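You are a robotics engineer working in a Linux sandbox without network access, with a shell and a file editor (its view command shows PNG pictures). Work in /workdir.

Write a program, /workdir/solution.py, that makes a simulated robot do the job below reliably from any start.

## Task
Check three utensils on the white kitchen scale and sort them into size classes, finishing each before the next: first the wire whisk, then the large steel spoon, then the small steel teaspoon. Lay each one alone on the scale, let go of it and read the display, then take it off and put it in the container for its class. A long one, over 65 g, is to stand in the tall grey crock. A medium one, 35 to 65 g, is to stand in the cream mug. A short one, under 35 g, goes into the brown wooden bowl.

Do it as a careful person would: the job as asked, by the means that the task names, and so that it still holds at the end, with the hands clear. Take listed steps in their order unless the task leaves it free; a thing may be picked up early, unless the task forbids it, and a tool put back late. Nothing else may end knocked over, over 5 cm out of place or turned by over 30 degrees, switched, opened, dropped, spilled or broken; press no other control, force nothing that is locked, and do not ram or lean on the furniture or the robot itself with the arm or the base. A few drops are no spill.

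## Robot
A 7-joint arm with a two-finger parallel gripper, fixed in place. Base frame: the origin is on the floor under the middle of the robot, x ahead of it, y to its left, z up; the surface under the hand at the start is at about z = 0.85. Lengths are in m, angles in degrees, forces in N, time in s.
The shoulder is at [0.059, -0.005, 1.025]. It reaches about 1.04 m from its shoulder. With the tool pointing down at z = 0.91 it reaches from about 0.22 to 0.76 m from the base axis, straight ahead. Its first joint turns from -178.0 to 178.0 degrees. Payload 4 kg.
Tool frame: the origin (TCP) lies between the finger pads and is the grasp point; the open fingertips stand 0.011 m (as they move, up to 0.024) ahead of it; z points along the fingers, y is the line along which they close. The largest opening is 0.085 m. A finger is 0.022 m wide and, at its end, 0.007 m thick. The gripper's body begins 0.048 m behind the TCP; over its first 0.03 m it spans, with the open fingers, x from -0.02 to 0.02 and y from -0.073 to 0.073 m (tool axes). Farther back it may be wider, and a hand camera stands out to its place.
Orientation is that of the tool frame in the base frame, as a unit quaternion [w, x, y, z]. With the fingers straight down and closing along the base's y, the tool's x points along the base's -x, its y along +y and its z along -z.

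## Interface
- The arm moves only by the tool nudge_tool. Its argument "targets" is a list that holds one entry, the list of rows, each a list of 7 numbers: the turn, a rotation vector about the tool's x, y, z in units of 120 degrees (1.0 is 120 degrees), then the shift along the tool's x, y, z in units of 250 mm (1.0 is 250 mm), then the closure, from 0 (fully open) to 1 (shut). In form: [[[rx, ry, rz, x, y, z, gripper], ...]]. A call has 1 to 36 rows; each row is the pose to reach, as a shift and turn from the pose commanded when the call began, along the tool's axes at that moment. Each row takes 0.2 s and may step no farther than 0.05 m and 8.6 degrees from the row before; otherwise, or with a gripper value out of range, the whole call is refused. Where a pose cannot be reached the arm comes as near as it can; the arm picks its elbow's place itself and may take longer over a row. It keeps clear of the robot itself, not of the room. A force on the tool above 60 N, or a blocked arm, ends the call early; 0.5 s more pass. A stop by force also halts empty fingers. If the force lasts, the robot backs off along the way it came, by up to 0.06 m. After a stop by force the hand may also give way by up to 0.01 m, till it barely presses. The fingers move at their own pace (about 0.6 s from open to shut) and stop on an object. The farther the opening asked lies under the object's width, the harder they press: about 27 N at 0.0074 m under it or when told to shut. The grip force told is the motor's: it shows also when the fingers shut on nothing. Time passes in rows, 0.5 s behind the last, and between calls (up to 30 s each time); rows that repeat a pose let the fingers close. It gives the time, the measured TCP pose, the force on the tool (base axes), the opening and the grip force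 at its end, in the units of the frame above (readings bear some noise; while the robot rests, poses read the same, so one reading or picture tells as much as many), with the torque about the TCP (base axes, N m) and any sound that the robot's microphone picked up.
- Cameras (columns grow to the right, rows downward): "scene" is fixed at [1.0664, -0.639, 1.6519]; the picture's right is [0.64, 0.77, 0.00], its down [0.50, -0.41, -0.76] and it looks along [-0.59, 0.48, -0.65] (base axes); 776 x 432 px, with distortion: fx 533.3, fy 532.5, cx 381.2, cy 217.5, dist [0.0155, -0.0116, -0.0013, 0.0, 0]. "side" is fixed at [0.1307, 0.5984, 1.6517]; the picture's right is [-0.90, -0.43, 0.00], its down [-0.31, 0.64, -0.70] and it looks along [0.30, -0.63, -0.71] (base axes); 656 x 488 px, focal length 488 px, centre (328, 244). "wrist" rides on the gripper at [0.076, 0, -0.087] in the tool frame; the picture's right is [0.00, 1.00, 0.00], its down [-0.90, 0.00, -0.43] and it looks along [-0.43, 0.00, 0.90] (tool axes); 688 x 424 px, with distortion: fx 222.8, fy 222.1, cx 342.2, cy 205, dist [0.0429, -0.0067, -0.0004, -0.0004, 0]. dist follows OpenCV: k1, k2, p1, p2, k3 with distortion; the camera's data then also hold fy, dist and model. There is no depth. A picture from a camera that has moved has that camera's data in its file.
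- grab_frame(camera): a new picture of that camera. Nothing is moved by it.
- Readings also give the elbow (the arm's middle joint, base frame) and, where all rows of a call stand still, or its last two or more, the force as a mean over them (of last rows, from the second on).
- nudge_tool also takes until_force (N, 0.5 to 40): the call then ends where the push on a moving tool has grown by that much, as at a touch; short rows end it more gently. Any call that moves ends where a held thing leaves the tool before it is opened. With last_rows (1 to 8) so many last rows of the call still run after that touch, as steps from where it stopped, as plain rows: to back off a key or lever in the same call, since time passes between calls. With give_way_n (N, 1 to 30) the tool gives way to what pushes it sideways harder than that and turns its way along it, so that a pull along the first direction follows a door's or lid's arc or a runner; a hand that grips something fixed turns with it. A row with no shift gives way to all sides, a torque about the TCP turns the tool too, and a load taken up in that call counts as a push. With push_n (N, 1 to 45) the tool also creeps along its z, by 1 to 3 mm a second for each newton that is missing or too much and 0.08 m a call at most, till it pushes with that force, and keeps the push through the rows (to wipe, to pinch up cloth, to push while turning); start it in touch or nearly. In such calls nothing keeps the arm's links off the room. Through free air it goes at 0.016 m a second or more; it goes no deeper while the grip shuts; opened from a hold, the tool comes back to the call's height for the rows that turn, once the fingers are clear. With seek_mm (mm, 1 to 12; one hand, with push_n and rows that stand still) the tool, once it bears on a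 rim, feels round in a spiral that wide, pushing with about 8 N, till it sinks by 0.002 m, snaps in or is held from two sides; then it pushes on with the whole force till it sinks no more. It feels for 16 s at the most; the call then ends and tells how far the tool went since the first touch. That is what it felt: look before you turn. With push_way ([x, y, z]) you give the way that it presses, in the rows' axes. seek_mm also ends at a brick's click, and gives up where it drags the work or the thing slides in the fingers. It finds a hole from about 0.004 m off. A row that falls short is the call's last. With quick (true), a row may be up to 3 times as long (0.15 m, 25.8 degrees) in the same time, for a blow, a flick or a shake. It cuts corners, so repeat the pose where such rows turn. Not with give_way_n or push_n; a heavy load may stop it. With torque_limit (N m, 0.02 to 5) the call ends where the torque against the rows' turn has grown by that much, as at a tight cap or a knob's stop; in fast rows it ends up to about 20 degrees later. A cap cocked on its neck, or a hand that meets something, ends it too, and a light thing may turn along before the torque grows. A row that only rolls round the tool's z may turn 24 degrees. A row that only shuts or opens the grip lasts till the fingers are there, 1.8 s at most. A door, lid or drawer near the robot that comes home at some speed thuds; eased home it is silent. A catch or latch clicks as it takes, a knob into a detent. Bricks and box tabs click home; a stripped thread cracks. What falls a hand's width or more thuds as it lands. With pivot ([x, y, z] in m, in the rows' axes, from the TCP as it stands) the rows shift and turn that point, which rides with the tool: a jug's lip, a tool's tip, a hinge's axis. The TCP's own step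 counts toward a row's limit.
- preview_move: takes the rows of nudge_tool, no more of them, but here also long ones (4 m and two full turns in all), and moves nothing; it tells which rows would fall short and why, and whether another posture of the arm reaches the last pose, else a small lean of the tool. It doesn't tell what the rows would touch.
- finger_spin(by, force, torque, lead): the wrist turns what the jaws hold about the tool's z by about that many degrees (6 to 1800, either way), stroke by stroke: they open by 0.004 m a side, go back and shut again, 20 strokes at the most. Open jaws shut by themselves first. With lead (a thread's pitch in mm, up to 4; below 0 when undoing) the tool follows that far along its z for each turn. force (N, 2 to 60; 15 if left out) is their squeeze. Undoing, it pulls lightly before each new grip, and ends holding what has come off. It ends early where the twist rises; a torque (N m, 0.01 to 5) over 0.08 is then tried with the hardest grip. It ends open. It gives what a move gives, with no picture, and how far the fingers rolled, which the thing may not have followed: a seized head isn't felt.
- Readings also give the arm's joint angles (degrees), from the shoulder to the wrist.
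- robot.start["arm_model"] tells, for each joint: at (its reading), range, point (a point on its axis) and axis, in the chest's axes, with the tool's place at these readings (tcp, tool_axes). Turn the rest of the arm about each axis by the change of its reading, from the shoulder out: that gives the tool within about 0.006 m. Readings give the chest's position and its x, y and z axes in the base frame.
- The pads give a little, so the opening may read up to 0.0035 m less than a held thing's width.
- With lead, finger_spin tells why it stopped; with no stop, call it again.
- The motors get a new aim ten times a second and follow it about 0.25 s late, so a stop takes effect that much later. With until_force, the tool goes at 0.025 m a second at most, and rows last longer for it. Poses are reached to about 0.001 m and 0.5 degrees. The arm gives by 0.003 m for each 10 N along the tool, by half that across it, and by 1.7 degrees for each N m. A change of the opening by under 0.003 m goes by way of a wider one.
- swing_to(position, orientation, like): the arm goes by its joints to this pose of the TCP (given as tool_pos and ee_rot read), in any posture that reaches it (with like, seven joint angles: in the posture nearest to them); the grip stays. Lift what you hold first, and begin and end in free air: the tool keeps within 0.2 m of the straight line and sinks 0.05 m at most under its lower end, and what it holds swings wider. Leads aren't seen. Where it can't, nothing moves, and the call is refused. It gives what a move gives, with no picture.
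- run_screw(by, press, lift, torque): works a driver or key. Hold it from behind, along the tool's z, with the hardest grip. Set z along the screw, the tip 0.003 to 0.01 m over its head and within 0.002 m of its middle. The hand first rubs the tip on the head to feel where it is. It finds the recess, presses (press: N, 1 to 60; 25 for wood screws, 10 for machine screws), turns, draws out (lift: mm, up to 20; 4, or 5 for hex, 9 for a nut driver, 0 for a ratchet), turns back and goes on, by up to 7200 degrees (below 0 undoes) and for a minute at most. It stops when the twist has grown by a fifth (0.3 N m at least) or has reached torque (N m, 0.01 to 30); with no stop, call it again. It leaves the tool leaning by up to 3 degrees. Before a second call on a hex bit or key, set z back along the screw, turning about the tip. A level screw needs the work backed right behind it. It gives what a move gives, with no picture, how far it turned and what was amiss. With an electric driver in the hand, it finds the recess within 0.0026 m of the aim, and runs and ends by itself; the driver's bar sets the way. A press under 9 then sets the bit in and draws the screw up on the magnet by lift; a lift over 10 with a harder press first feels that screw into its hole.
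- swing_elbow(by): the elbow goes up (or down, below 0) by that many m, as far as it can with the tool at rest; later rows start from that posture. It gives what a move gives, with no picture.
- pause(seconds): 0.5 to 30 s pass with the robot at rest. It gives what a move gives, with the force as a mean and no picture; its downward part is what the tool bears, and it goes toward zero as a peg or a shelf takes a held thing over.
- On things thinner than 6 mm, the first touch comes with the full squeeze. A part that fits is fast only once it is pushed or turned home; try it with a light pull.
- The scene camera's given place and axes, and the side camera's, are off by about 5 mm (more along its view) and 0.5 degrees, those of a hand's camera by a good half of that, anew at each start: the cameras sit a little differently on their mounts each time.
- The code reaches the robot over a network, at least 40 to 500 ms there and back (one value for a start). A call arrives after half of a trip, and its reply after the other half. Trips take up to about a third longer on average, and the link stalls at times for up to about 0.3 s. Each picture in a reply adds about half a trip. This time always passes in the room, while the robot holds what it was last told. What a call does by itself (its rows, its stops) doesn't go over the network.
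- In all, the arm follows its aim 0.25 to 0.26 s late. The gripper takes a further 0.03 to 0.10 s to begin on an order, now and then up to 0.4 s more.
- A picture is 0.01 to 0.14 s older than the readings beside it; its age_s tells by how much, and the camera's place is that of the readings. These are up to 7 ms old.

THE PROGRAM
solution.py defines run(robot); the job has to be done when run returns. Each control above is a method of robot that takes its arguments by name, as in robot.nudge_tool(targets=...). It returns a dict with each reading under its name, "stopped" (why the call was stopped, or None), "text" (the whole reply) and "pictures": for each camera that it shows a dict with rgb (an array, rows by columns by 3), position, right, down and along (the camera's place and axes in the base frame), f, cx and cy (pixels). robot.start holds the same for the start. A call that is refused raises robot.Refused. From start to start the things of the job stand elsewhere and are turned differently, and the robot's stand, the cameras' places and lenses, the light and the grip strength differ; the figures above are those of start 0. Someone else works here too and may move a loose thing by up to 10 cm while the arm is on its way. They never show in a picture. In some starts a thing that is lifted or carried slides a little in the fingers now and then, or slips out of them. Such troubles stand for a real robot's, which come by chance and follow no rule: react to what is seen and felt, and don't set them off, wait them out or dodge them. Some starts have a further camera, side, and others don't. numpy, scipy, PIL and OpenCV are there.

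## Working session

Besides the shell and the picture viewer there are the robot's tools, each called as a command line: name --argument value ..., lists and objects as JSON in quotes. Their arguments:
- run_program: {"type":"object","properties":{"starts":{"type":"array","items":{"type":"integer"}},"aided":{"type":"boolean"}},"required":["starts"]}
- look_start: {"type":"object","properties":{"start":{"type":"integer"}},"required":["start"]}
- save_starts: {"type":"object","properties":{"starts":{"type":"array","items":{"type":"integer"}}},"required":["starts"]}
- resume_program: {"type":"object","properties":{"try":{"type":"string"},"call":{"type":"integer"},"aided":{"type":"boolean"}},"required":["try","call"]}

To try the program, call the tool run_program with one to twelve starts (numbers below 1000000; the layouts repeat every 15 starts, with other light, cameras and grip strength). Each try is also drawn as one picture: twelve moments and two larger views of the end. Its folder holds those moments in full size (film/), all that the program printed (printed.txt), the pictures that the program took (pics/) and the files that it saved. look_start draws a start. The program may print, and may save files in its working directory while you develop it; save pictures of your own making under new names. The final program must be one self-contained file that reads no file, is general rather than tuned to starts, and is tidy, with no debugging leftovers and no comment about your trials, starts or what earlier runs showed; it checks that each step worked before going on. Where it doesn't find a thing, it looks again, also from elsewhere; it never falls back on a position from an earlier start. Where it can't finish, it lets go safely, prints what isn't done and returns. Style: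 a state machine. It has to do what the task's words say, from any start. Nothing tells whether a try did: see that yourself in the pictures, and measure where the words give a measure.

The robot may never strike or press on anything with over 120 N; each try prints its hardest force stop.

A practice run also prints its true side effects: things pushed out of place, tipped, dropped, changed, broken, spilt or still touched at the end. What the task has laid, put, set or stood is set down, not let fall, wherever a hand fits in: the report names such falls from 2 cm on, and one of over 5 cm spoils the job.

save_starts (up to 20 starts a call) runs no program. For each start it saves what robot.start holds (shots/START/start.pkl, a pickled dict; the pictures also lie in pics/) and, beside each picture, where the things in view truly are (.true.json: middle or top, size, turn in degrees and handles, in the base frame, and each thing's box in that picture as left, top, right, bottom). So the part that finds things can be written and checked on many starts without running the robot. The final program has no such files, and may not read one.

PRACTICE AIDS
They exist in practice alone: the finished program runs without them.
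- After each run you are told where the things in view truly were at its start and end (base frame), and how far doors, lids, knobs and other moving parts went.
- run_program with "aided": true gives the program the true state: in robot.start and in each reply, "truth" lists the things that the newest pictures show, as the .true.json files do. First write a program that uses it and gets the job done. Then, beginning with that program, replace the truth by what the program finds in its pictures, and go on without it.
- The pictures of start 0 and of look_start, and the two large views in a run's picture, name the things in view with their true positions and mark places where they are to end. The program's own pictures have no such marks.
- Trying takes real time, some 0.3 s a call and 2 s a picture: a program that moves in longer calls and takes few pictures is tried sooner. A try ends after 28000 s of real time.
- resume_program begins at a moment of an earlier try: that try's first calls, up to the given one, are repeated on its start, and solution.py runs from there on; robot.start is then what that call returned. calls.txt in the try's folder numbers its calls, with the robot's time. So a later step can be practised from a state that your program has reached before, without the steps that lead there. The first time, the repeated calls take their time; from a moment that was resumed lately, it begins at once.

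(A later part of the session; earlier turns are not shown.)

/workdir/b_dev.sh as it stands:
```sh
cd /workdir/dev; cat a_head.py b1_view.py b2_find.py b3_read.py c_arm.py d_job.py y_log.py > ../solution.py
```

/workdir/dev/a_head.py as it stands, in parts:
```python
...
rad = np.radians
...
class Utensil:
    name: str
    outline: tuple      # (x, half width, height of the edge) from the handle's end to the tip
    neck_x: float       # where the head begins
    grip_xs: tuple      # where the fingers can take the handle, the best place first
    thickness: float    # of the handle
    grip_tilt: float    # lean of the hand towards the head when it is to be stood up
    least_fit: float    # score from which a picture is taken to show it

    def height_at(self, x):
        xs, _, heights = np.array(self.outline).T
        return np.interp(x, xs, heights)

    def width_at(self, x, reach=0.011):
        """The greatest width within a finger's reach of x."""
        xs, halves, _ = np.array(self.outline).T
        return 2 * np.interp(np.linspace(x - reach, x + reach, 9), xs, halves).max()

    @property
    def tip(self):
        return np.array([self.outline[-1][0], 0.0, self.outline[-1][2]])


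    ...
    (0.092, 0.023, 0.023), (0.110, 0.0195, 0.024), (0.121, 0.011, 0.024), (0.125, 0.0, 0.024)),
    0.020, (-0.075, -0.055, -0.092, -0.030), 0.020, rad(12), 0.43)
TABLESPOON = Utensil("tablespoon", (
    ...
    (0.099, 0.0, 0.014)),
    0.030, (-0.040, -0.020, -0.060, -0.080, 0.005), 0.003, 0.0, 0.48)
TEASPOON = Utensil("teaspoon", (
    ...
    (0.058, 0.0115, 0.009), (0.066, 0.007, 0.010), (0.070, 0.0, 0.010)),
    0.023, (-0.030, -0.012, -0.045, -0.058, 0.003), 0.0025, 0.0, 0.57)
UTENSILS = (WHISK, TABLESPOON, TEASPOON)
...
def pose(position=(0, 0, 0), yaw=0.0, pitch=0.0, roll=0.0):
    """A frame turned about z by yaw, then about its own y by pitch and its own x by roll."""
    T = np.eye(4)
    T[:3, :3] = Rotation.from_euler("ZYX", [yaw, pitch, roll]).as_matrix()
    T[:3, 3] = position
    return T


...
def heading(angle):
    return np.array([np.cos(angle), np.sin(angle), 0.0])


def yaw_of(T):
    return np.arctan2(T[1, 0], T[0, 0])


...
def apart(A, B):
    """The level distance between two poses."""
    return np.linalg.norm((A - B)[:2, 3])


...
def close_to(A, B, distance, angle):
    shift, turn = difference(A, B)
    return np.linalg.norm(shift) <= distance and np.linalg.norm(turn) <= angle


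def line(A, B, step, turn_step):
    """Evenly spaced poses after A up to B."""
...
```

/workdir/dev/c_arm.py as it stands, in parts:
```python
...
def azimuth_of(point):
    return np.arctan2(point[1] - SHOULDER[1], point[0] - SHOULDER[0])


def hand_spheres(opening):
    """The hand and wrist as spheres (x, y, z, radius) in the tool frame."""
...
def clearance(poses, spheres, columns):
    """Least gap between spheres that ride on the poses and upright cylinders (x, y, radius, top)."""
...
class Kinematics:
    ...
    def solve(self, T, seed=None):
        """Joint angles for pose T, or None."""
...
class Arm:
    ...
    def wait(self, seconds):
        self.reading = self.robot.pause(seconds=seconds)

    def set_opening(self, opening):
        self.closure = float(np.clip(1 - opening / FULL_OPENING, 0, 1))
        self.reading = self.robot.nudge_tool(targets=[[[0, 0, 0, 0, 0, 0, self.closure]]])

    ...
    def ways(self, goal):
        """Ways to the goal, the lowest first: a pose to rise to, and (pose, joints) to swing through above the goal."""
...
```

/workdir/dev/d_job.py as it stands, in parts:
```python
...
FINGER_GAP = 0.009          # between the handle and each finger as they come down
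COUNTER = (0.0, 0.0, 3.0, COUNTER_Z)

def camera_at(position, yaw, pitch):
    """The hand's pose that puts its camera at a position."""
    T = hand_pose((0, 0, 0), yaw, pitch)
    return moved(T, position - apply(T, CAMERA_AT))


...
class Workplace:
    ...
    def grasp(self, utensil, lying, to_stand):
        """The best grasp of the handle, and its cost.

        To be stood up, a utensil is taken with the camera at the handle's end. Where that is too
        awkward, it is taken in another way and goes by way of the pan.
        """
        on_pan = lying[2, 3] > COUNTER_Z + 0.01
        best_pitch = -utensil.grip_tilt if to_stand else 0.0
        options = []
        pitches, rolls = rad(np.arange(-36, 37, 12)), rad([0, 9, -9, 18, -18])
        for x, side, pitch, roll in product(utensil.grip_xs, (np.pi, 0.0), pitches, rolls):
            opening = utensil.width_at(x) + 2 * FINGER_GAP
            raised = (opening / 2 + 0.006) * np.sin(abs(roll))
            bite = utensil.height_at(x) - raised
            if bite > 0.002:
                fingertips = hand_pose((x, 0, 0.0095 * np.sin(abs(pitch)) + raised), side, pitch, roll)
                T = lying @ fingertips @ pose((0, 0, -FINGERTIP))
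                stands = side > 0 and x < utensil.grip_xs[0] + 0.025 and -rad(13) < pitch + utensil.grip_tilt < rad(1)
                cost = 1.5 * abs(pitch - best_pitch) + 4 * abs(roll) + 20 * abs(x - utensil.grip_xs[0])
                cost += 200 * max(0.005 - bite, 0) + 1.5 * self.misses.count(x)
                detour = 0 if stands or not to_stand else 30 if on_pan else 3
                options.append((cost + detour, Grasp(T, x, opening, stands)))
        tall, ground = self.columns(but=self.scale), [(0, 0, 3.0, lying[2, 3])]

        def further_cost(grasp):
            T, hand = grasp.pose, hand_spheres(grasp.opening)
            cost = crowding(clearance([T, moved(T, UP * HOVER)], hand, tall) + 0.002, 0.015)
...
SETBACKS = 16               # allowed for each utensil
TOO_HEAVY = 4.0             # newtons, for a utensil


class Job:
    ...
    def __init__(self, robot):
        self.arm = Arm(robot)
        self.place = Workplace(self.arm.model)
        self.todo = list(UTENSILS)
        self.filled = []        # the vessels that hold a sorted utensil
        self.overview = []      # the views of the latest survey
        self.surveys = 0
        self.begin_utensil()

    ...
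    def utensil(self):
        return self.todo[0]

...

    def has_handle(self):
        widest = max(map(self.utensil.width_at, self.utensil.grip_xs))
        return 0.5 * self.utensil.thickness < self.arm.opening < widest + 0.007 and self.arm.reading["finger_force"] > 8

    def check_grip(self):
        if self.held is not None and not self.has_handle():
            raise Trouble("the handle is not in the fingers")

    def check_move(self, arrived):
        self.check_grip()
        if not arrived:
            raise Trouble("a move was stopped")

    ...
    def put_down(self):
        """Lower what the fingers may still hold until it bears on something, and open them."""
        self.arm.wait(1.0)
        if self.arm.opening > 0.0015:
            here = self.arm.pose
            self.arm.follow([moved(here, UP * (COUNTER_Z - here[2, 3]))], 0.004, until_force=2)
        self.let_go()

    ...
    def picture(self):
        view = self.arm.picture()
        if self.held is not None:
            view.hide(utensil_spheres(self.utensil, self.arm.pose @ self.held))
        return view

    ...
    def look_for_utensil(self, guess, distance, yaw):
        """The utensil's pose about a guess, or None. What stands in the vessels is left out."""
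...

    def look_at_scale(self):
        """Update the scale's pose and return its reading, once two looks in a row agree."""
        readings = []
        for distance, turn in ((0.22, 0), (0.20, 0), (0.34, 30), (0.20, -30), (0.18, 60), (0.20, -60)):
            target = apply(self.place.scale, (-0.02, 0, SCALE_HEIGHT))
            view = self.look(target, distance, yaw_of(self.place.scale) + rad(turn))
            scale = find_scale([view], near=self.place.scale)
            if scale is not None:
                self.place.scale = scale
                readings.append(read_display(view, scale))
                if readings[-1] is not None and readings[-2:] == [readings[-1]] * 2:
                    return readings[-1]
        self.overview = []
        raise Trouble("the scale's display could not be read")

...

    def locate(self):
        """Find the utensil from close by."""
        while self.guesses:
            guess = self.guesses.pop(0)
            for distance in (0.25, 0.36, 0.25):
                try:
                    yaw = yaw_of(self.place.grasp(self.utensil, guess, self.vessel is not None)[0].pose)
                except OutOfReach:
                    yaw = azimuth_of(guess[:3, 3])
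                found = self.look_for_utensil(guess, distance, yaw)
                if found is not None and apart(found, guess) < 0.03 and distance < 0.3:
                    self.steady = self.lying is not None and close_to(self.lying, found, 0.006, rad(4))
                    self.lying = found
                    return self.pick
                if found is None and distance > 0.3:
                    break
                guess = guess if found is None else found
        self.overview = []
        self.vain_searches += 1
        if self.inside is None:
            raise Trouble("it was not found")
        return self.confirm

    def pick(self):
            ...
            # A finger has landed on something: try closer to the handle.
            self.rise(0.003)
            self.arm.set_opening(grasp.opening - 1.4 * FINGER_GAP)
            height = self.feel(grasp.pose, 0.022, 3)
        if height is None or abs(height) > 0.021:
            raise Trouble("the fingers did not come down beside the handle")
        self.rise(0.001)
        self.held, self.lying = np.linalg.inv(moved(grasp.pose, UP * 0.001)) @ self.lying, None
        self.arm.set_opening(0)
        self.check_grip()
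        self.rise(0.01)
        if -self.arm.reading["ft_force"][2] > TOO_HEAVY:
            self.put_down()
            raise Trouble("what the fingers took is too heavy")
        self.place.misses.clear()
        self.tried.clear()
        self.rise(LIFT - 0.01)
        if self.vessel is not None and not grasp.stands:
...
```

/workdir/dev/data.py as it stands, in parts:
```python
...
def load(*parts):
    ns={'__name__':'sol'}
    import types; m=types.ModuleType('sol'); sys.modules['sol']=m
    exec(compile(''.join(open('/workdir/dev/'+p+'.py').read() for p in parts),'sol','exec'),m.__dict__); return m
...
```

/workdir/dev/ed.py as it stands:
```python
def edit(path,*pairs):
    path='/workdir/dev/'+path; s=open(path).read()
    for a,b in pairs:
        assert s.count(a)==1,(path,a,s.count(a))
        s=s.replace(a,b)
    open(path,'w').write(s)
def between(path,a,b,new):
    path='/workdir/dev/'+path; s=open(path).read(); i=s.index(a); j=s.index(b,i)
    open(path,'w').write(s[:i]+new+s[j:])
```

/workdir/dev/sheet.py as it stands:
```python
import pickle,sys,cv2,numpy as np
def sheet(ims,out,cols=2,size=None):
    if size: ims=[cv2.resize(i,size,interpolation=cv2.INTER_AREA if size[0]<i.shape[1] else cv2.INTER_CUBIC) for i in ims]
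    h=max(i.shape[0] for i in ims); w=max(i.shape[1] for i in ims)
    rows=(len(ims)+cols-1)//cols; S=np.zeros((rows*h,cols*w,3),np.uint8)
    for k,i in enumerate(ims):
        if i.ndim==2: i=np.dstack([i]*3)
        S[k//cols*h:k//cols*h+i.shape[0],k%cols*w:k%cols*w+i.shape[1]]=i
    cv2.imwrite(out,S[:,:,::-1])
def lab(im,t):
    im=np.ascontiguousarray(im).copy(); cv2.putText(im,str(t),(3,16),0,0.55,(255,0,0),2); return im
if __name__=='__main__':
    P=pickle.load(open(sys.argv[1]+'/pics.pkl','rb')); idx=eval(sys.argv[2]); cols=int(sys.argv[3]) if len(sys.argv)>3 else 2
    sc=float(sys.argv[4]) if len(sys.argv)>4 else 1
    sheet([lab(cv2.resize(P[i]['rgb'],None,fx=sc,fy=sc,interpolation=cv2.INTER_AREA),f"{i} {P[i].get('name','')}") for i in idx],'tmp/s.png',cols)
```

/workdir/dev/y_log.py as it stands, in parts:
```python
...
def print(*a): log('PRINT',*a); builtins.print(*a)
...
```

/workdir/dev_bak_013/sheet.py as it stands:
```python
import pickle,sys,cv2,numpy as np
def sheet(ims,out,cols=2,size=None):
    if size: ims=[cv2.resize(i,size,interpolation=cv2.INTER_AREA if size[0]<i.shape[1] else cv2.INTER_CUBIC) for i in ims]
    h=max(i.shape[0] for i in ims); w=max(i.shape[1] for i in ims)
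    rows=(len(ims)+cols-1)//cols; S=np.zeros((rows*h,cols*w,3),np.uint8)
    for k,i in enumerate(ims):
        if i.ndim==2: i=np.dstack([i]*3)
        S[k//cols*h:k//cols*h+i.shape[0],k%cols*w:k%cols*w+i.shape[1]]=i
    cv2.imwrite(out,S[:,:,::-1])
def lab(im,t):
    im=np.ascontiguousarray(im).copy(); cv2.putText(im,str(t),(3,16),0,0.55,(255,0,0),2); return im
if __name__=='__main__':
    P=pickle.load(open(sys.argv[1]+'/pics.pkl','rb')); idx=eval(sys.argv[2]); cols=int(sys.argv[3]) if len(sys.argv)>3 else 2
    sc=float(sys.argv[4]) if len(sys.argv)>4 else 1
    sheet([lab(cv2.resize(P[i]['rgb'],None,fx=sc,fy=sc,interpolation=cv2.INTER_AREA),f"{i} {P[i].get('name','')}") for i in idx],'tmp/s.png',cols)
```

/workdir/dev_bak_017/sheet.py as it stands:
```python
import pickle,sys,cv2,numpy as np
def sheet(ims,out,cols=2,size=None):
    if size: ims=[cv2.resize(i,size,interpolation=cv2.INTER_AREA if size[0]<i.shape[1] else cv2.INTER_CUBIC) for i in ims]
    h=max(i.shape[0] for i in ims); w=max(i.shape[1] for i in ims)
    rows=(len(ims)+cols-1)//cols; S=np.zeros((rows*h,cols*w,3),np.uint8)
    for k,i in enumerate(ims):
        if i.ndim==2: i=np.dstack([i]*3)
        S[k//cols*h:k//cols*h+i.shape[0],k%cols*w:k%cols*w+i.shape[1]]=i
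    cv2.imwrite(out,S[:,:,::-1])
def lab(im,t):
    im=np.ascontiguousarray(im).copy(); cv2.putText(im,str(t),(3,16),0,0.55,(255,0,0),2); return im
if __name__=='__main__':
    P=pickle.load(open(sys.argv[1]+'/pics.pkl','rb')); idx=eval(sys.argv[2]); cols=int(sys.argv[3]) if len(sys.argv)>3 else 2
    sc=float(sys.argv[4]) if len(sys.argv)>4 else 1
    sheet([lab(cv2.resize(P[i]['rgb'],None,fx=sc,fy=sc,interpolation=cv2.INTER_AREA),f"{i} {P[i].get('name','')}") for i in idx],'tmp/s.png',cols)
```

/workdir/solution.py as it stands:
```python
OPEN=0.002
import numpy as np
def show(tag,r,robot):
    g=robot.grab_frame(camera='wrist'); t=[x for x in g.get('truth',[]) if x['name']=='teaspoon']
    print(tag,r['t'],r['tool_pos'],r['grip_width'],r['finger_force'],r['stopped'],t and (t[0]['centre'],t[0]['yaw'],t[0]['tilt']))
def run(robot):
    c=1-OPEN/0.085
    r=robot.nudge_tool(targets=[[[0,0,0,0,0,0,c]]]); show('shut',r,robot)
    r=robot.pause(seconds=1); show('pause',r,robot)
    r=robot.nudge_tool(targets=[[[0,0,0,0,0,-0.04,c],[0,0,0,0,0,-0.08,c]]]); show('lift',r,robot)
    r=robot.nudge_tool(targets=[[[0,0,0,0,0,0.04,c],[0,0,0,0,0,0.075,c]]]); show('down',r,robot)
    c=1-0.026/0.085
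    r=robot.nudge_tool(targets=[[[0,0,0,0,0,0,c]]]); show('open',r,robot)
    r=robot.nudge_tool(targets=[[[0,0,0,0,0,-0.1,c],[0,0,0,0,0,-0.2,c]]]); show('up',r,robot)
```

```bash
cd /workdir && cp -r dev dev_bak_021 && python3 - <<'P'
import sys; sys.path.insert(0,'dev')
from ed import *
edit('a_head.py',
("    thickness: float    # of the handle\n",""),
("(-0.075, -0.055, -0.092, -0.030), 0.020, rad(12), 0.43)","(-0.075, -0.055, -0.092, -0.030), rad(12), 0.43)"),
("(-0.040, -0.020, -0.060, -0.080, 0.005), 0.003, 0.0, 0.48)","(-0.040, -0.020, -0.060, -0.080, 0.005), 0.0, 0.48)"),
("(-0.030, -0.012, -0.045, -0.058, 0.003), 0.0025, 0.0, 0.57)","(-0.030, -0.012, -0.045, -0.058, 0.003), 0.0, 0.57)"))
edit('d_job.py',
("COUNTER = (0.0","SQUEEZED = 0.002            # the opening asked for a grip: fully shut, the pads would dig into a thin handle\nCOUNTER = (0.0"),
("""                stands = side > 0 and x < utensil.grip_xs[0] + 0.025 and -rad(13) < pitch + utensil.grip_tilt < rad(1)
""","""                stands = side > 0 and x in utensil.grip_xs[:2] and -rad(13) < pitch + utensil.grip_tilt < rad(1)
"""),
("""        To be stood up, a utensil is taken with the camera at the handle's end. Where that is too
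        awkward, it is taken in another way and goes by way of the pan.
""","""        To be stood up, a utensil is taken at one of its two best places, with the camera at the
        handle's end. Where that is too awkward, it is taken in another way and goes by way of the pan.
"""),
("TOO_HEAVY = 4.0             # newtons, for a utensil\n","TOO_HEAVY = 4.0             # newtons, for a utensil\nLEAST_GRIP = 4.0            # newtons\n"),
("""    def has_handle(self):
        widest = max(map(self.utensil.width_at, self.utensil.grip_xs))
        return 0.5 * self.utensil.thickness < self.arm.opening < widest + 0.007 and self.arm.reading["finger_force"] > 8
""","""    def is_gripping(self):
        \"\"\"Whether the fingers press on something. A slack grip is read again once they have come to rest.\"\"\"
        if self.arm.reading["finger_force"] < LEAST_GRIP:
            self.arm.wait(1.0)
        return self.arm.reading["finger_force"] >= LEAST_GRIP

    def has_handle(self):
        widest = max(map(self.utensil.width_at, self.utensil.grip_xs))
        return self.is_gripping() and self.arm.opening < widest + 0.007
"""),
("""        self.check_grip()
        return self.arm.pose[2, 3] - goal[2, 3] if self.arm.reading["stopped"] else None
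""","""        height = self.arm.pose[2, 3] - goal[2, 3] if self.arm.reading["stopped"] else None
        self.check_grip()
        return height
"""),
("""        self.arm.wait(1.0)
        if self.arm.opening > 0.0015:
""","""        if self.is_gripping():
"""),
("        self.arm.set_opening(0)\n","        self.arm.set_opening(SQUEEZED)\n"),
("""        if self.held is not None:
            if self.has_handle() and self.vessel""","""        if self.held is not None:
            self.arm.wait(0.5)
            if self.has_handle() and self.vessel"""),
)
between('d_job.py',"    def locate(self):","        self.overview = []\n        self.vain_searches += 1",'''    def locate(self):
        """Find the utensil from close by."""
        while self.guesses:
            with suppress(OutOfReach):
                found = self.close_sighting(self.guesses.pop(0))
                if found is not None:
                    self.steady = self.lying is not None and close_to(self.lying, found, 0.006, rad(4))
                    self.lying = found
                    return self.pick
''')
edit('d_job.py',
("    def look_at_scale(self):",'''    def close_sighting(self, guess):
        """The utensil's pose as seen from right above it, or None. A wider look helps to find it about a guess."""
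        wide = False
        for _ in range(4):
            try:
                yaw = yaw_of(self.place.grasp(self.utensil, guess, self.vessel is not None)[0].pose)
            except OutOfReach:
                yaw = azimuth_of(guess[:3, 3])
            found = self.look_for_utensil(guess, 0.36 if wide else 0.25, yaw)
            if found is None and wide:
                return None
            if found is not None and not wide and apart(found, guess) < 0.03:
                return found
            guess, wide = (guess, True) if found is None else (found, False)
        return None

    def look_at_scale(self):'''))
P
grep -n "thickness" dev/*.py; sh b_dev.sh; python3 -c "import ast;ast.parse(open('solution.py').read())"; awk 'length>120' dev/[a-d]*.py
```

```text
            M=[x for x in meta(d) if x['cam']=='wrist'][:6]; MOUNT[d]=S.mount_error([view(S,x,False) for x in M],M[0]['tool'])
    v.hide(np.array([(0.06,0,z,0.06) for z in np.arange(0.76,1.15,0.03)]+[(-0.05,0.165,z,0.04) for z in np.arange(0.76,1.3,0.03)]))
    return S.pose(np.r_[c[:2],0.868 if c[2]>0.8735 and n in('teaspoon','tablespoon') or c[2]>0.878 and n=='whisk' else 0.85],y)
```

run_program --starts '[404,10088,130,131,132,133,134,135,136,137,138,139]' --aided true

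```text
start 404: the program ran to its end; ended at 588 s after 288 calls; force stops 0; side effects: none; picture: runs/025_start404/film.png
truly, at the start (base frame, m): whisk middle [0.567, -0.096, 0.873], turned -5.0 degrees; kitchen scale pan top [0.484, 0.178, 0.868], turned -45.0 degrees; utensil crock middle [0.644, 0.461, 0.93], turned 36.0 degrees; tablespoon middle [0.306, 0.107, 0.859], turned 129.0 degrees; mug middle [0.703, 0.287, 0.897], turned -45.0 degrees; teaspoon middle [0.356, 0.339, 0.857], turned 28.0 degrees; wooden bowl middle [0.417, 0.525, 0.882], turned -131.0 degrees; kitchen scale tare button middle [0.45, 0.065, 0.869], slid to -0.0 (shut 0.0, open 0.002); kitchen scale middle [0.472, 0.165, 0.859], turned -45.0 degrees
truly, at the end (base frame, m): whisk middle [0.656, 0.468, 0.97], turned -140.0 degrees; kitchen scale pan top [0.484, 0.178, 0.868], turned -45.0 degrees; utensil crock middle [0.644, 0.461, 0.93], turned 36.0 degrees; tablespoon middle [0.719, 0.312, 0.934], turned -156.0 degrees; mug middle [0.703, 0.287, 0.897], turned -45.0 degrees; teaspoon middle [0.442, 0.551, 0.895], turned -128.0 degrees; wooden bowl middle [0.418, 0.527, 0.882], turned -136.0 degrees; kitchen scale middle [0.472, 0.165, 0.859], turned -45.0 degrees; kitchen scale tare button middle [0.45, 0.065, 0.869], slid to -0.0 (shut 0.0, open 0.002); cereal tin lid middle [0.633, 0.775, 0.989], turned -39.0 degrees
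truly, parts that move: kitchen scale tare button slides from 0 (shut) to 2 (open) mm: -0 at the start, -0 to -0 on the way, -0 at the end; dial turns from 0 (shut) to 355 (open) degrees: 0 at the start, 0 to 0 on the way, 0 at the end; left hot plate heat dial turns from 210 (shut) to 0 (open) degrees: 210 at the start, 210 to 210 on the way, 210 at the end
whisk: 75 g, for the crock
whisk: the handle is not in the fingers
whisk: in the crock
tablespoon: 46 g, for the mug
tablespoon: the handle is not in the fingers
tablespoon: in the mug
teaspoon: the handle is not in the fingers
teaspoon: it was not found
teaspoon: the handle is not in the fingers
teaspoon: 24 g, for the bowl
teaspoon: in the bowl

start 10088: the program ran to its end; ended at 493 s after 262 calls; force stops 0; side effects: none; picture: runs/025_start10088/film.png
truly, at the start (base frame, m): whisk middle [0.302, -0.562, 0.873], turned 89.0 degrees; kitchen scale pan top [0.427, -0.2, 0.868], turned -90.0 degrees; utensil crock middle [0.597, -0.017, 0.93], turned -115.0 degrees; tablespoon middle [0.294, -0.003, 0.859], turned 95.0 degrees; mug middle [0.752, -0.267, 0.897], turned 150.0 degrees; teaspoon middle [0.426, 0.062, 0.857], turned -161.0 degrees; wooden bowl middle [0.735, 0.235, 0.882], turned 160.0 degrees; kitchen scale tare button middle [0.323, -0.255, 0.869], slid to -0.0 (shut 0.0, open 0.002); kitchen scale middle [0.409, -0.2, 0.859], turned -90.0 degrees
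truly, at the end (base frame, m): whisk middle [0.611, -0.022, 0.97], turned 176.0 degrees; kitchen scale pan top [0.427, -0.2, 0.868], turned -90.0 degrees; utensil crock middle [0.597, -0.017, 0.93], turned -115.0 degrees; tablespoon middle [0.798, -0.284, 0.934], turned 160.0 degrees; mug middle [0.752, -0.267, 0.897], turned 150.0 degrees; teaspoon middle [0.769, 0.246, 0.895], turned -161.0 degrees; wooden bowl middle [0.736, 0.235, 0.882], turned 159.0 degrees; cereal tin lid middle [0.995, 0.2, 0.989], turned -84.0 degrees; cereal tin middle [0.995, 0.2, 0.92], turned -84.0 degrees; strawberry middle [0.704, 0.599, 0.912], turned 106.0 degrees; strawberry middle [0.69, 0.596, 0.891], turned 153.0 degrees; enamel milk pot middle [0.946, -0.078, 0.9], turned -115.0 degrees
truly, parts that move: kitchen scale tare button slides from 0 (shut) to 2 (open) mm: -0 at the start, -0 to -0 on the way, -0 at the end; left hot plate heat dial turns from 210 (shut) to 0 (open) degrees: 210 at the start, 210 to 210 on the way, 210 at the end; dial turns from 0 (shut) to 355 (open) degrees: 0 at the start, 0 to 0 on the way, 0 at the end; right hot plate heat dial turns from 210 (shut) to 0 (open) degrees: 210 at the start, 210 to 210 on the way, 210 at the end
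whisk: the handle is not in the fingers
whisk: the handle is not in the fingers
whisk: 75 g, for the crock
whisk: in the crock
tablespoon: 46 g, for the mug
tablespoon: in the mug
teaspoon: the handle is not in the fingers
teaspoon: 24 g, for the bowl
teaspoon: in the bowl

start 130: the program ran to its end; ended at 416 s after 193 calls; force stops 0; side effects: none; picture: runs/025_start130/film.png
truly, at the start (base frame, m): whisk middle [0.27, -0.032, 0.872], turned 15.0 degrees; kitchen scale pan top [0.418, 0.143, 0.868], turned -90.0 degrees; utensil crock middle [0.688, 0.317, 0.93], turned -154.0 degrees; tablespoon middle [0.246, 0.537, 0.859], turned -147.0 degrees; mug middle [0.763, 0.138, 0.897], turned -8.0 degrees; teaspoon middle [0.373, 0.347, 0.857], turned 63.0 degrees; wooden bowl middle [0.483, 0.549, 0.882], turned 56.0 degrees
truly, at the end (base frame, m): whisk middle [0.701, 0.322, 0.97], turned -152.0 degrees; kitchen scale pan top [0.418, 0.143, 0.868], turned -90.0 degrees; utensil crock middle [0.688, 0.317, 0.93], turned -154.0 degrees; tablespoon middle [0.775, 0.147, 0.934], turned -166.0 degrees; mug middle [0.763, 0.138, 0.897], turned -8.0 degrees; teaspoon middle [0.502, 0.575, 0.895], turned -127.0 degrees; wooden bowl middle [0.484, 0.55, 0.882], turned 58.0 degrees; kitchen scale middle [0.4, 0.143, 0.859], turned -90.0 degrees; kitchen scale tare button middle [0.314, 0.088, 0.869], slid to -0.0 (shut 0.0, open 0.002)
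truly, parts that move: kitchen scale tare button slides from 0 (shut) to 2 (open) mm: -0 at the start, -0 to -0 on the way, -0 at the end; left hot plate heat dial turns from 210 (shut) to 0 (open) degrees: 210 at the start, 210 to 210 on the way, 210 at the end; dial turns from 0 (shut) to 355 (open) degrees: 0 at the start, 0 to 0 on the way, 0 at the end; right hot plate heat dial turns from 210 (shut) to 0 (open) degrees: 210 at the start, 210 to 210 on the way, 210 at the end
whisk: 75 g, for the crock
whisk: in the crock
tablespoon: 46 g, for the mug
tablespoon: in the mug
teaspoon: 24 g, for the bowl
teaspoon: in the bowl

start 131: the program ran to its end; ended at 423 s after 197 calls; force stops 0; side effects: none; picture: runs/025_start131/film.png
truly, at the start (base frame, m): whisk middle [0.321, -0.397, 0.873], turned -130.0 degrees; kitchen scale pan top [0.468, -0.104, 0.868], turned -90.0 degrees; utensil crock middle [0.803, 0.19, 0.93], turned 150.0 degrees; tablespoon middle [0.384, 0.294, 0.859], turned 166.0 degrees; mug middle [0.7, -0.182, 0.897], turned -90.0 degrees; teaspoon middle [0.295, 0.061, 0.857], turned -123.0 degrees; wooden bowl middle [0.552, 0.118, 0.882], turned 4.0 degrees; kitchen scale middle [0.45, -0.104, 0.859], turned -90.0 degrees; kitchen scale tare button middle [0.364, -0.159, 0.869], slid to -0.0 (shut 0.0, open 0.002)
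truly, at the end (base frame, m): whisk middle [0.816, 0.196, 0.97], turned -162.0 degrees; kitchen scale pan top [0.468, -0.104, 0.868], turned -90.0 degrees; utensil crock middle [0.803, 0.19, 0.93], turned 150.0 degrees; tablespoon middle [0.728, -0.175, 0.934], turned 164.0 degrees; mug middle [0.7, -0.182, 0.897], turned -90.0 degrees; teaspoon middle [0.587, 0.124, 0.895], turned -170.0 degrees; wooden bowl middle [0.554, 0.119, 0.882], turned 1.0 degrees; kitchen scale middle [0.45, -0.104, 0.859], turned -90.0 degrees; kitchen scale tare button middle [0.364, -0.159, 0.869], slid to -0.0 (shut 0.0, open 0.002)
truly, parts that move: kitchen scale tare button slides from 0 (shut) to 2 (open) mm: -0 at the start, -0 to -0 on the way, -0 at the end; left hot plate heat dial turns from 210 (shut) to 0 (open) degrees: 210 at the start, 210 to 210 on the way, 210 at the end; dial turns from 0 (shut) to 355 (open) degrees: 0 at the start, 0 to 0 on the way, 0 at the end
whisk: 75 g, for the crock
whisk: in the crock
tablespoon: 46 g, for the mug
tablespoon: in the mug
teaspoon: 24 g, for the bowl
teaspoon: in the bowl

start 132: the program ran to its end; ended at 481 s after 200 calls; force stops 0; side effects: none; picture: runs/025_start132/film.png
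truly, at the start (base frame, m): whisk middle [0.711, -0.091, 0.873], turned -33.0 degrees; kitchen scale pan top [0.495, 0.167, 0.868], turned -45.0 degrees; utensil crock middle [0.631, 0.443, 0.93], turned 57.0 degrees; tablespoon middle [0.312, 0.107, 0.859], turned 129.0 degrees; mug middle [0.755, 0.265, 0.897], turned -130.0 degrees; teaspoon middle [0.161, 0.474, 0.857], turned 145.0 degrees; wooden bowl middle [0.379, 0.639, 0.882], turned 146.0 degrees
truly, at the end (base frame, m): whisk middle [0.646, 0.447, 0.97], turned -148.0 degrees; kitchen scale pan top [0.495, 0.167, 0.868], turned -45.0 degrees; utensil crock middle [0.631, 0.443, 0.93], turned 57.0 degrees; tablespoon middle [0.794, 0.291, 0.934], turned -158.0 degrees; mug middle [0.755, 0.265, 0.897], turned -130.0 degrees; teaspoon middle [0.396, 0.668, 0.895], turned -118.0 degrees; wooden bowl middle [0.379, 0.64, 0.882], turned 144.0 degrees; cereal tin lid middle [0.633, 0.774, 0.989], turned -39.0 degrees; strawberry middle [0.145, 0.851, 0.912], turned 151.0 degrees; strawberry middle [0.137, 0.839, 0.891], turned -162.0 degrees; cereal tin middle [0.633, 0.774, 0.92], turned -39.0 degrees; strawberry middle [0.099, 0.838, 0.889], turned -109.0 degrees; strawberry middle [0.14, 0.879, 0.891], turned 57.0 degrees; cereal bowl middle [0.113, 0.863, 0.893], turned -45.0 degrees; strawberry middle [0.118, 0.862, 0.882], turned -176.0 degrees; strawberry middle [0.094, 0.871, 0.909], turned -21.0 degrees
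truly, parts that move: kitchen scale tare button slides from 0 (shut) to 2 (open) mm: -0 at the start, -0 to -0 on the way, -0 at the end; left hot plate heat dial turns from 210 (shut) to 0 (open) degrees: 210 at the start, 210 to 210 on the way, 210 at the end; dial turns from 0 (shut) to 355 (open) degrees: 0 at the start, 0 to 0 on the way, 0 at the end; right hot plate heat dial turns from 210 (shut) to 0 (open) degrees: 210 at the start, 210 to 210 on the way, 210 at the end
whisk: 75 g, for the crock
whisk: in the crock
tablespoon: 46 g, for the mug
tablespoon: it is not seen between the fingers
tablespoon: in the mug
teaspoon: 24 g, for the bowl
teaspoon: in the bowl

start 133: the program ran to its end; ended at 439 s after 203 calls; force stops 0; side effects: none; picture: runs/025_start133/film.png
truly, at the start (base frame, m): whisk middle [0.651, -0.138, 0.873], turned -162.0 degrees; kitchen scale pan top [0.505, 0.157, 0.868], turned -45.0 degrees; utensil crock middle [0.594, 0.395, 0.93], turned -99.0 degrees; tablespoon middle [0.287, 0.294, 0.859], turned -30.0 degrees; mug middle [0.716, 0.242, 0.897], turned 126.0 degrees; teaspoon middle [0.204, 0.49, 0.857], turned -27.0 degrees; wooden bowl middle [0.451, 0.661, 0.882], turned -14.0 degrees; kitchen scale tare button middle [0.47, 0.045, 0.869], slid to -0.0 (shut 0.0, open 0.002); kitchen scale middle [0.492, 0.144, 0.859], turned -45.0 degrees
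truly, at the end (base frame, m): whisk middle [0.613, 0.398, 0.968], turned -153.0 degrees; kitchen scale pan top [0.505, 0.157, 0.868], turned -45.0 degrees; utensil crock middle [0.594, 0.395, 0.93], turned -99.0 degrees; tablespoon middle [0.756, 0.236, 0.934], turned -161.0 degrees; mug middle [0.716, 0.242, 0.897], turned 126.0 degrees; teaspoon middle [0.472, 0.692, 0.895], turned -125.0 degrees; wooden bowl middle [0.451, 0.663, 0.882], turned -18.0 degrees; cereal tin lid middle [0.562, 0.845, 0.989], turned -39.0 degrees; cereal tin middle [0.562, 0.845, 0.92], turned -39.0 degrees; enamel milk pot middle [0.785, 0.61, 0.9], turned -70.0 degrees
truly, parts that move: kitchen scale tare button slides from 0 (shut) to 2 (open) mm: -0 at the start, -0 to -0 on the way, -0 at the end; left hot plate heat dial turns from 210 (shut) to 0 (open) degrees: 210 at the start, 210 to 210 on the way, 210 at the end; dial turns from 0 (shut) to 355 (open) degrees: 0 at the start, 0 to 0 on the way, 0 at the end; right hot plate heat dial turns from 210 (shut) to 0 (open) degrees: 210 at the start, 210 to 210 on the way, 210 at the end
whisk: it is not seen between the fingers
whisk: 75 g, for the crock
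whisk: in the crock
tablespoon: 46 g, for the mug
tablespoon: in the mug
teaspoon: 24 g, for the bowl
teaspoon: in the bowl

start 134: the program ran to its end; ended at 32 s after 34 calls; force stops 0; side effects: none; picture: runs/025_start134/film.png
truly, at the start (base frame, m): whisk middle [0.567, -0.096, 0.873], turned -5.0 degrees; kitchen scale pan top [0.484, 0.178, 0.868], turned -45.0 degrees; utensil crock middle [0.644, 0.461, 0.93], turned 36.0 degrees; tablespoon middle [0.306, 0.107, 0.859], turned 129.0 degrees; mug middle [0.703, 0.287, 0.897], turned -45.0 degrees; teaspoon middle [0.356, 0.339, 0.857], turned 28.0 degrees; wooden bowl middle [0.417, 0.525, 0.882], turned -131.0 degrees; kitchen scale middle [0.472, 0.165, 0.859], turned -45.0 degrees; kitchen scale tare button middle [0.45, 0.065, 0.869], slid to -0.0 (shut 0.0, open 0.002)
truly, at the end (base frame, m): whisk middle [0.567, -0.096, 0.873], turned -5.0 degrees; kitchen scale pan top [0.484, 0.178, 0.868], turned -45.0 degrees; utensil crock middle [0.644, 0.461, 0.93], turned 36.0 degrees; tablespoon middle [0.306, 0.107, 0.859], turned 129.0 degrees; mug middle [0.703, 0.287, 0.897], turned -45.0 degrees; teaspoon middle [0.356, 0.339, 0.857], turned 28.0 degrees; wooden bowl middle [0.417, 0.525, 0.882], turned -131.0 degrees; kitchen scale middle [0.472, 0.165, 0.859], turned -45.0 degrees; kitchen scale tare button middle [0.45, 0.065, 0.869], slid to -0.0 (shut 0.0, open 0.002)
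truly, parts that move: kitchen scale tare button slides from 0 (shut) to 2 (open) mm: -0 at the start, -0 to -0 on the way, -0 at the end
whisk: there is no clear way for the arm
whisk: there is no clear way for the arm
whisk: there is no clear way for the arm
whisk: there is no clear way for the arm
whisk: there is no clear way for the arm
whisk: there is no clear way for the arm
whisk: there is no clear way for the arm
whisk: there is no clear way for the arm
whisk: there is no clear way for the arm
whisk: there is no clear way for the arm
whisk: there is no clear way for the arm
whisk: there is no clear way for the arm
whisk: there is no clear way for the arm
whisk: there is no clear way for the arm
whisk: there is no clear way for the arm
whisk: there is no clear way for the arm
whisk: there is no clear way for the arm
Not done: whisk, tablespoon, teaspoon

start 135: the program ran to its end; ended at 426 s after 195 calls; force stops 0; side effects: none; picture: runs/025_start135/film.png
truly, at the start (base frame, m): whisk middle [0.34, -0.492, 0.873], turned -10.0 degrees; kitchen scale pan top [0.468, -0.148, 0.868], turned -90.0 degrees; utensil crock middle [0.802, 0.189, 0.93], turned 22.0 degrees; tablespoon middle [0.311, 0.059, 0.859], turned -68.0 degrees; mug middle [0.784, -0.17, 0.897], turned 100.0 degrees; teaspoon middle [0.349, 0.244, 0.857], turned -123.0 degrees; wooden bowl middle [0.549, 0.177, 0.882], turned -157.0 degrees; kitchen scale middle [0.45, -0.148, 0.859], turned -90.0 degrees; kitchen scale tare button middle [0.364, -0.203, 0.869], slid to -0.0 (shut 0.0, open 0.002)
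truly, at the end (base frame, m): whisk middle [0.816, 0.19, 0.97], turned -165.0 degrees; kitchen scale pan top [0.468, -0.148, 0.868], turned -90.0 degrees; utensil crock middle [0.802, 0.189, 0.93], turned 22.0 degrees; tablespoon middle [0.816, -0.196, 0.934], turned 165.0 degrees; mug middle [0.784, -0.17, 0.897], turned 100.0 degrees; teaspoon middle [0.582, 0.185, 0.895], turned -162.0 degrees; wooden bowl middle [0.55, 0.178, 0.882], turned -159.0 degrees; kitchen scale middle [0.45, -0.148, 0.859], turned -90.0 degrees; kitchen scale tare button middle [0.364, -0.203, 0.869], slid to -0.0 (shut 0.0, open 0.002)
truly, parts that move: kitchen scale tare button slides from 0 (shut) to 2 (open) mm: -0 at the start, -0 to -0 on the way, -0 at the end; left hot plate heat dial turns from 210 (shut) to 0 (open) degrees: 210 at the start, 210 to 210 on the way, 210 at the end; dial turns from 0 (shut) to 355 (open) degrees: 0 at the start, 0 to 0 on the way, 0 at the end; right hot plate heat dial turns from 210 (shut) to 0 (open) degrees: 210 at the start, 210 to 210 on the way, 210 at the end
whisk: 75 g, for the crock
whisk: in the crock
tablespoon: 46 g, for the mug
tablespoon: in the mug
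teaspoon: 24 g, for the bowl
teaspoon: in the bowl

start 136: the program ran to its end; ended at 379 s after 193 calls; force stops 0; side effects: none; picture: runs/025_start136/film.png
truly, at the start (base frame, m): whisk middle [0.583, -0.024, 0.873], turned 90.0 degrees; kitchen scale pan top [0.445, 0.217, 0.868], turned -45.0 degrees; utensil crock middle [0.441, 0.653, 0.93], turned 52.0 degrees; tablespoon middle [0.235, 0.306, 0.859], turned 32.0 degrees; mug middle [0.692, 0.335, 0.897], turned 122.0 degrees; teaspoon middle [0.133, 0.424, 0.857], turned 26.0 degrees; wooden bowl middle [0.242, 0.564, 0.882], turned 46.0 degrees; kitchen scale middle [0.432, 0.204, 0.859], turned -45.0 degrees; kitchen scale tare button middle [0.41, 0.105, 0.869], slid to -0.0 (shut 0.0, open 0.002)
truly, at the end (base frame, m): whisk middle [0.454, 0.663, 0.97], turned -124.0 degrees; kitchen scale pan top [0.445, 0.217, 0.868], turned -45.0 degrees; utensil crock middle [0.441, 0.653, 0.93], turned 52.0 degrees; tablespoon middle [0.728, 0.335, 0.934], turned -153.0 degrees; mug middle [0.692, 0.335, 0.897], turned 122.0 degrees; teaspoon middle [0.246, 0.6, 0.895], turned -97.0 degrees; wooden bowl middle [0.241, 0.566, 0.882], turned 43.0 degrees; kitchen scale middle [0.432, 0.204, 0.859], turned -45.0 degrees
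truly, parts that move: kitchen scale tare button slides from 0 (shut) to 2 (open) mm: -0 at the start, -0 to -0 on the way, -0 at the end; left hot plate heat dial turns from 210 (shut) to 0 (open) degrees: 210 at the start, 210 to 210 on the way, 210 at the end; dial turns from 0 (shut) to 355 (open) degrees: 0 at the start, 0 to 0 on the way, 0 at the end; right hot plate heat dial turns from 210 (shut) to 0 (open) degrees: 210 at the start, 210 to 210 on the way, 210 at the end
whisk: 75 g, for the crock
whisk: in the crock
tablespoon: 46 g, for the mug
tablespoon: in the mug
teaspoon: 24 g, for the bowl
teaspoon: in the bowl

start 137: the program ran to its end; ended at 419 s after 194 calls; force stops 0; side effects: none; picture: runs/025_start137/film.png
truly, at the start (base frame, m): whisk middle [0.706, 0.013, 0.873], turned 131.0 degrees; kitchen scale pan top [0.482, 0.18, 0.868], turned -45.0 degrees; utensil crock middle [0.478, 0.639, 0.93], turned 179.0 degrees; tablespoon middle [0.248, 0.119, 0.859], turned 140.0 degrees; mug middle [0.701, 0.289, 0.897], turned -45.0 degrees; teaspoon middle [0.305, 0.251, 0.857], turned -37.0 degrees; wooden bowl middle [0.229, 0.513, 0.882], turned -94.0 degrees; kitchen scale middle [0.469, 0.168, 0.859], turned -45.0 degrees
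truly, at the end (base frame, m): whisk middle [0.492, 0.658, 0.976], turned -126.0 degrees; kitchen scale pan top [0.482, 0.18, 0.868], turned -45.0 degrees; utensil crock middle [0.478, 0.639, 0.93], turned 179.0 degrees; tablespoon middle [0.715, 0.316, 0.934], turned -156.0 degrees; mug middle [0.701, 0.289, 0.897], turned -45.0 degrees; teaspoon middle [0.239, 0.546, 0.895], turned -108.0 degrees; wooden bowl middle [0.23, 0.515, 0.882], turned -94.0 degrees; kitchen scale middle [0.469, 0.168, 0.859], turned -45.0 degrees
truly, parts that move: kitchen scale tare button slides from 0 (shut) to 2 (open) mm: -0 at the start, -0 to -0 on the way, -0 at the end; left hot plate heat dial turns from 210 (shut) to 0 (open) degrees: 210 at the start, 210 to 210 on the way, 210 at the end; right hot plate heat dial turns from 210 (shut) to 0 (open) degrees: 210 at the start, 210 to 210 on the way, 210 at the end; dial turns from 0 (shut) to 355 (open) degrees: 0 at the start, 0 to 0 on the way, 0 at the end
whisk: 75 g, for the crock
whisk: in the crock
tablespoon: 46 g, for the mug
tablespoon: in the mug
teaspoon: 24 g, for the bowl
teaspoon: in the bowl

start 138: the program ran to its end; ended at 500 s after 195 calls; force stops 0; side effects: none; picture: runs/025_start138/film.png
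truly, at the start (base frame, m): whisk middle [0.356, -0.166, 0.873], turned 84.0 degrees; kitchen scale pan top [0.34, 0.15, 0.868], turned -90.0 degrees; utensil crock middle [0.665, 0.23, 0.93], turned -180.0 degrees; tablespoon middle [0.252, 0.33, 0.859], turned 0.0 degrees; mug middle [0.545, 0.083, 0.897], turned -46.0 degrees; teaspoon middle [0.32, 0.624, 0.857], turned 135.0 degrees; wooden bowl middle [0.614, 0.511, 0.882], turned -172.0 degrees; kitchen scale middle [0.322, 0.15, 0.859], turned -90.0 degrees; kitchen scale tare button middle [0.236, 0.095, 0.869], slid to -0.0 (shut 0.0, open 0.002)
truly, at the end (base frame, m): whisk middle [0.678, 0.235, 0.97], turned -155.0 degrees; kitchen scale pan top [0.34, 0.15, 0.868], turned -90.0 degrees; utensil crock middle [0.665, 0.23, 0.93], turned -180.0 degrees; tablespoon middle [0.552, 0.072, 0.934], turned 129.0 degrees; mug middle [0.545, 0.083, 0.897], turned -46.0 degrees; teaspoon middle [0.64, 0.531, 0.895], turned -138.0 degrees; wooden bowl middle [0.614, 0.511, 0.882], turned -172.0 degrees; enamel milk pot middle [0.859, 0.272, 0.9], turned -115.0 degrees; kitchen scale middle [0.322, 0.15, 0.859], turned -90.0 degrees; cereal tin lid middle [0.945, 0.55, 0.989], turned -84.0 degrees; cereal tin middle [0.945, 0.55, 0.92], turned -84.0 degrees
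truly, parts that move: kitchen scale tare button slides from 0 (shut) to 2 (open) mm: -0 at the start, -0 to -0 on the way, -0 at the end; left hot plate heat dial turns from 210 (shut) to 0 (open) degrees: 210 at the start, 210 to 210 on the way, 210 at the end; dial turns from 0 (shut) to 355 (open) degrees: 0 at the start, 0 to 0 on the way, 0 at the end
whisk: 75 g, for the crock
whisk: in the crock
tablespoon: 46 g, for the mug
tablespoon: in the mug
teaspoon: 24 g, for the bowl
teaspoon: in the bowl

start 139: the program ran to its end; ended at 467 s after 206 calls; force stops 0; side effects: none; picture: runs/025_start139/film.png
truly, at the start (base frame, m): whisk middle [0.74, -0.188, 0.873], turned 15.0 degrees; kitchen scale pan top [0.6, 0.062, 0.868], turned -45.0 degrees; utensil crock middle [0.679, 0.243, 0.93], turned 116.0 degrees; tablespoon middle [0.341, 0.088, 0.859], turned -123.0 degrees; mug middle [0.819, 0.171, 0.897], turned -45.0 degrees; teaspoon middle [0.192, 0.17, 0.857], turned 128.0 degrees; wooden bowl middle [0.565, 0.575, 0.882], turned -16.0 degrees; kitchen scale tare button middle [0.566, -0.051, 0.869], slid to -0.0 (shut 0.0, open 0.002); kitchen scale middle [0.588, 0.049, 0.859], turned -45.0 degrees
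truly, at the end (base frame, m): whisk middle [0.688, 0.255, 0.97], turned -115.0 degrees; kitchen scale pan top [0.6, 0.062, 0.868], turned -45.0 degrees; utensil crock middle [0.679, 0.243, 0.93], turned 116.0 degrees; tablespoon middle [0.819, 0.212, 0.934], turned -122.0 degrees; mug middle [0.819, 0.171, 0.897], turned -45.0 degrees; teaspoon middle [0.584, 0.603, 0.895], turned -130.0 degrees; wooden bowl middle [0.566, 0.576, 0.882], turned -13.0 degrees; cereal tin lid middle [0.774, 0.633, 0.989], turned -39.0 degrees; strawberry middle [0.286, 0.71, 0.912], turned 151.0 degrees; strawberry middle [0.278, 0.697, 0.891], turned -162.0 degrees; cereal tin middle [0.774, 0.633, 0.92], turned -39.0 degrees; strawberry middle [0.281, 0.737, 0.891], turned 57.0 degrees; strawberry middle [0.24, 0.696, 0.889], turned -109.0 degrees; cereal bowl middle [0.254, 0.721, 0.893], turned -45.0 degrees; strawberry middle [0.259, 0.721, 0.882], turned -176.0 degrees; strawberry middle [0.235, 0.729, 0.909], turned -21.0 degrees
truly, parts that move: kitchen scale tare button slides from 0 (shut) to 2 (open) mm: -0 at the start, -0 to -0 on the way, -0 at the end; dial turns from 0 (shut) to 355 (open) degrees: 0 at the start, 0 to 0 on the way, 0 at the end; left hot plate heat dial turns from 210 (shut) to 0 (open) degrees: 210 at the start, 210 to 210 on the way, 210 at the end
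whisk: 75 g, for the crock
whisk: in the crock
tablespoon: 46 g, for the mug
tablespoon: in the mug
teaspoon: it is not seen between the fingers
teaspoon: 24 g, for the bowl
teaspoon: in the bowl
```

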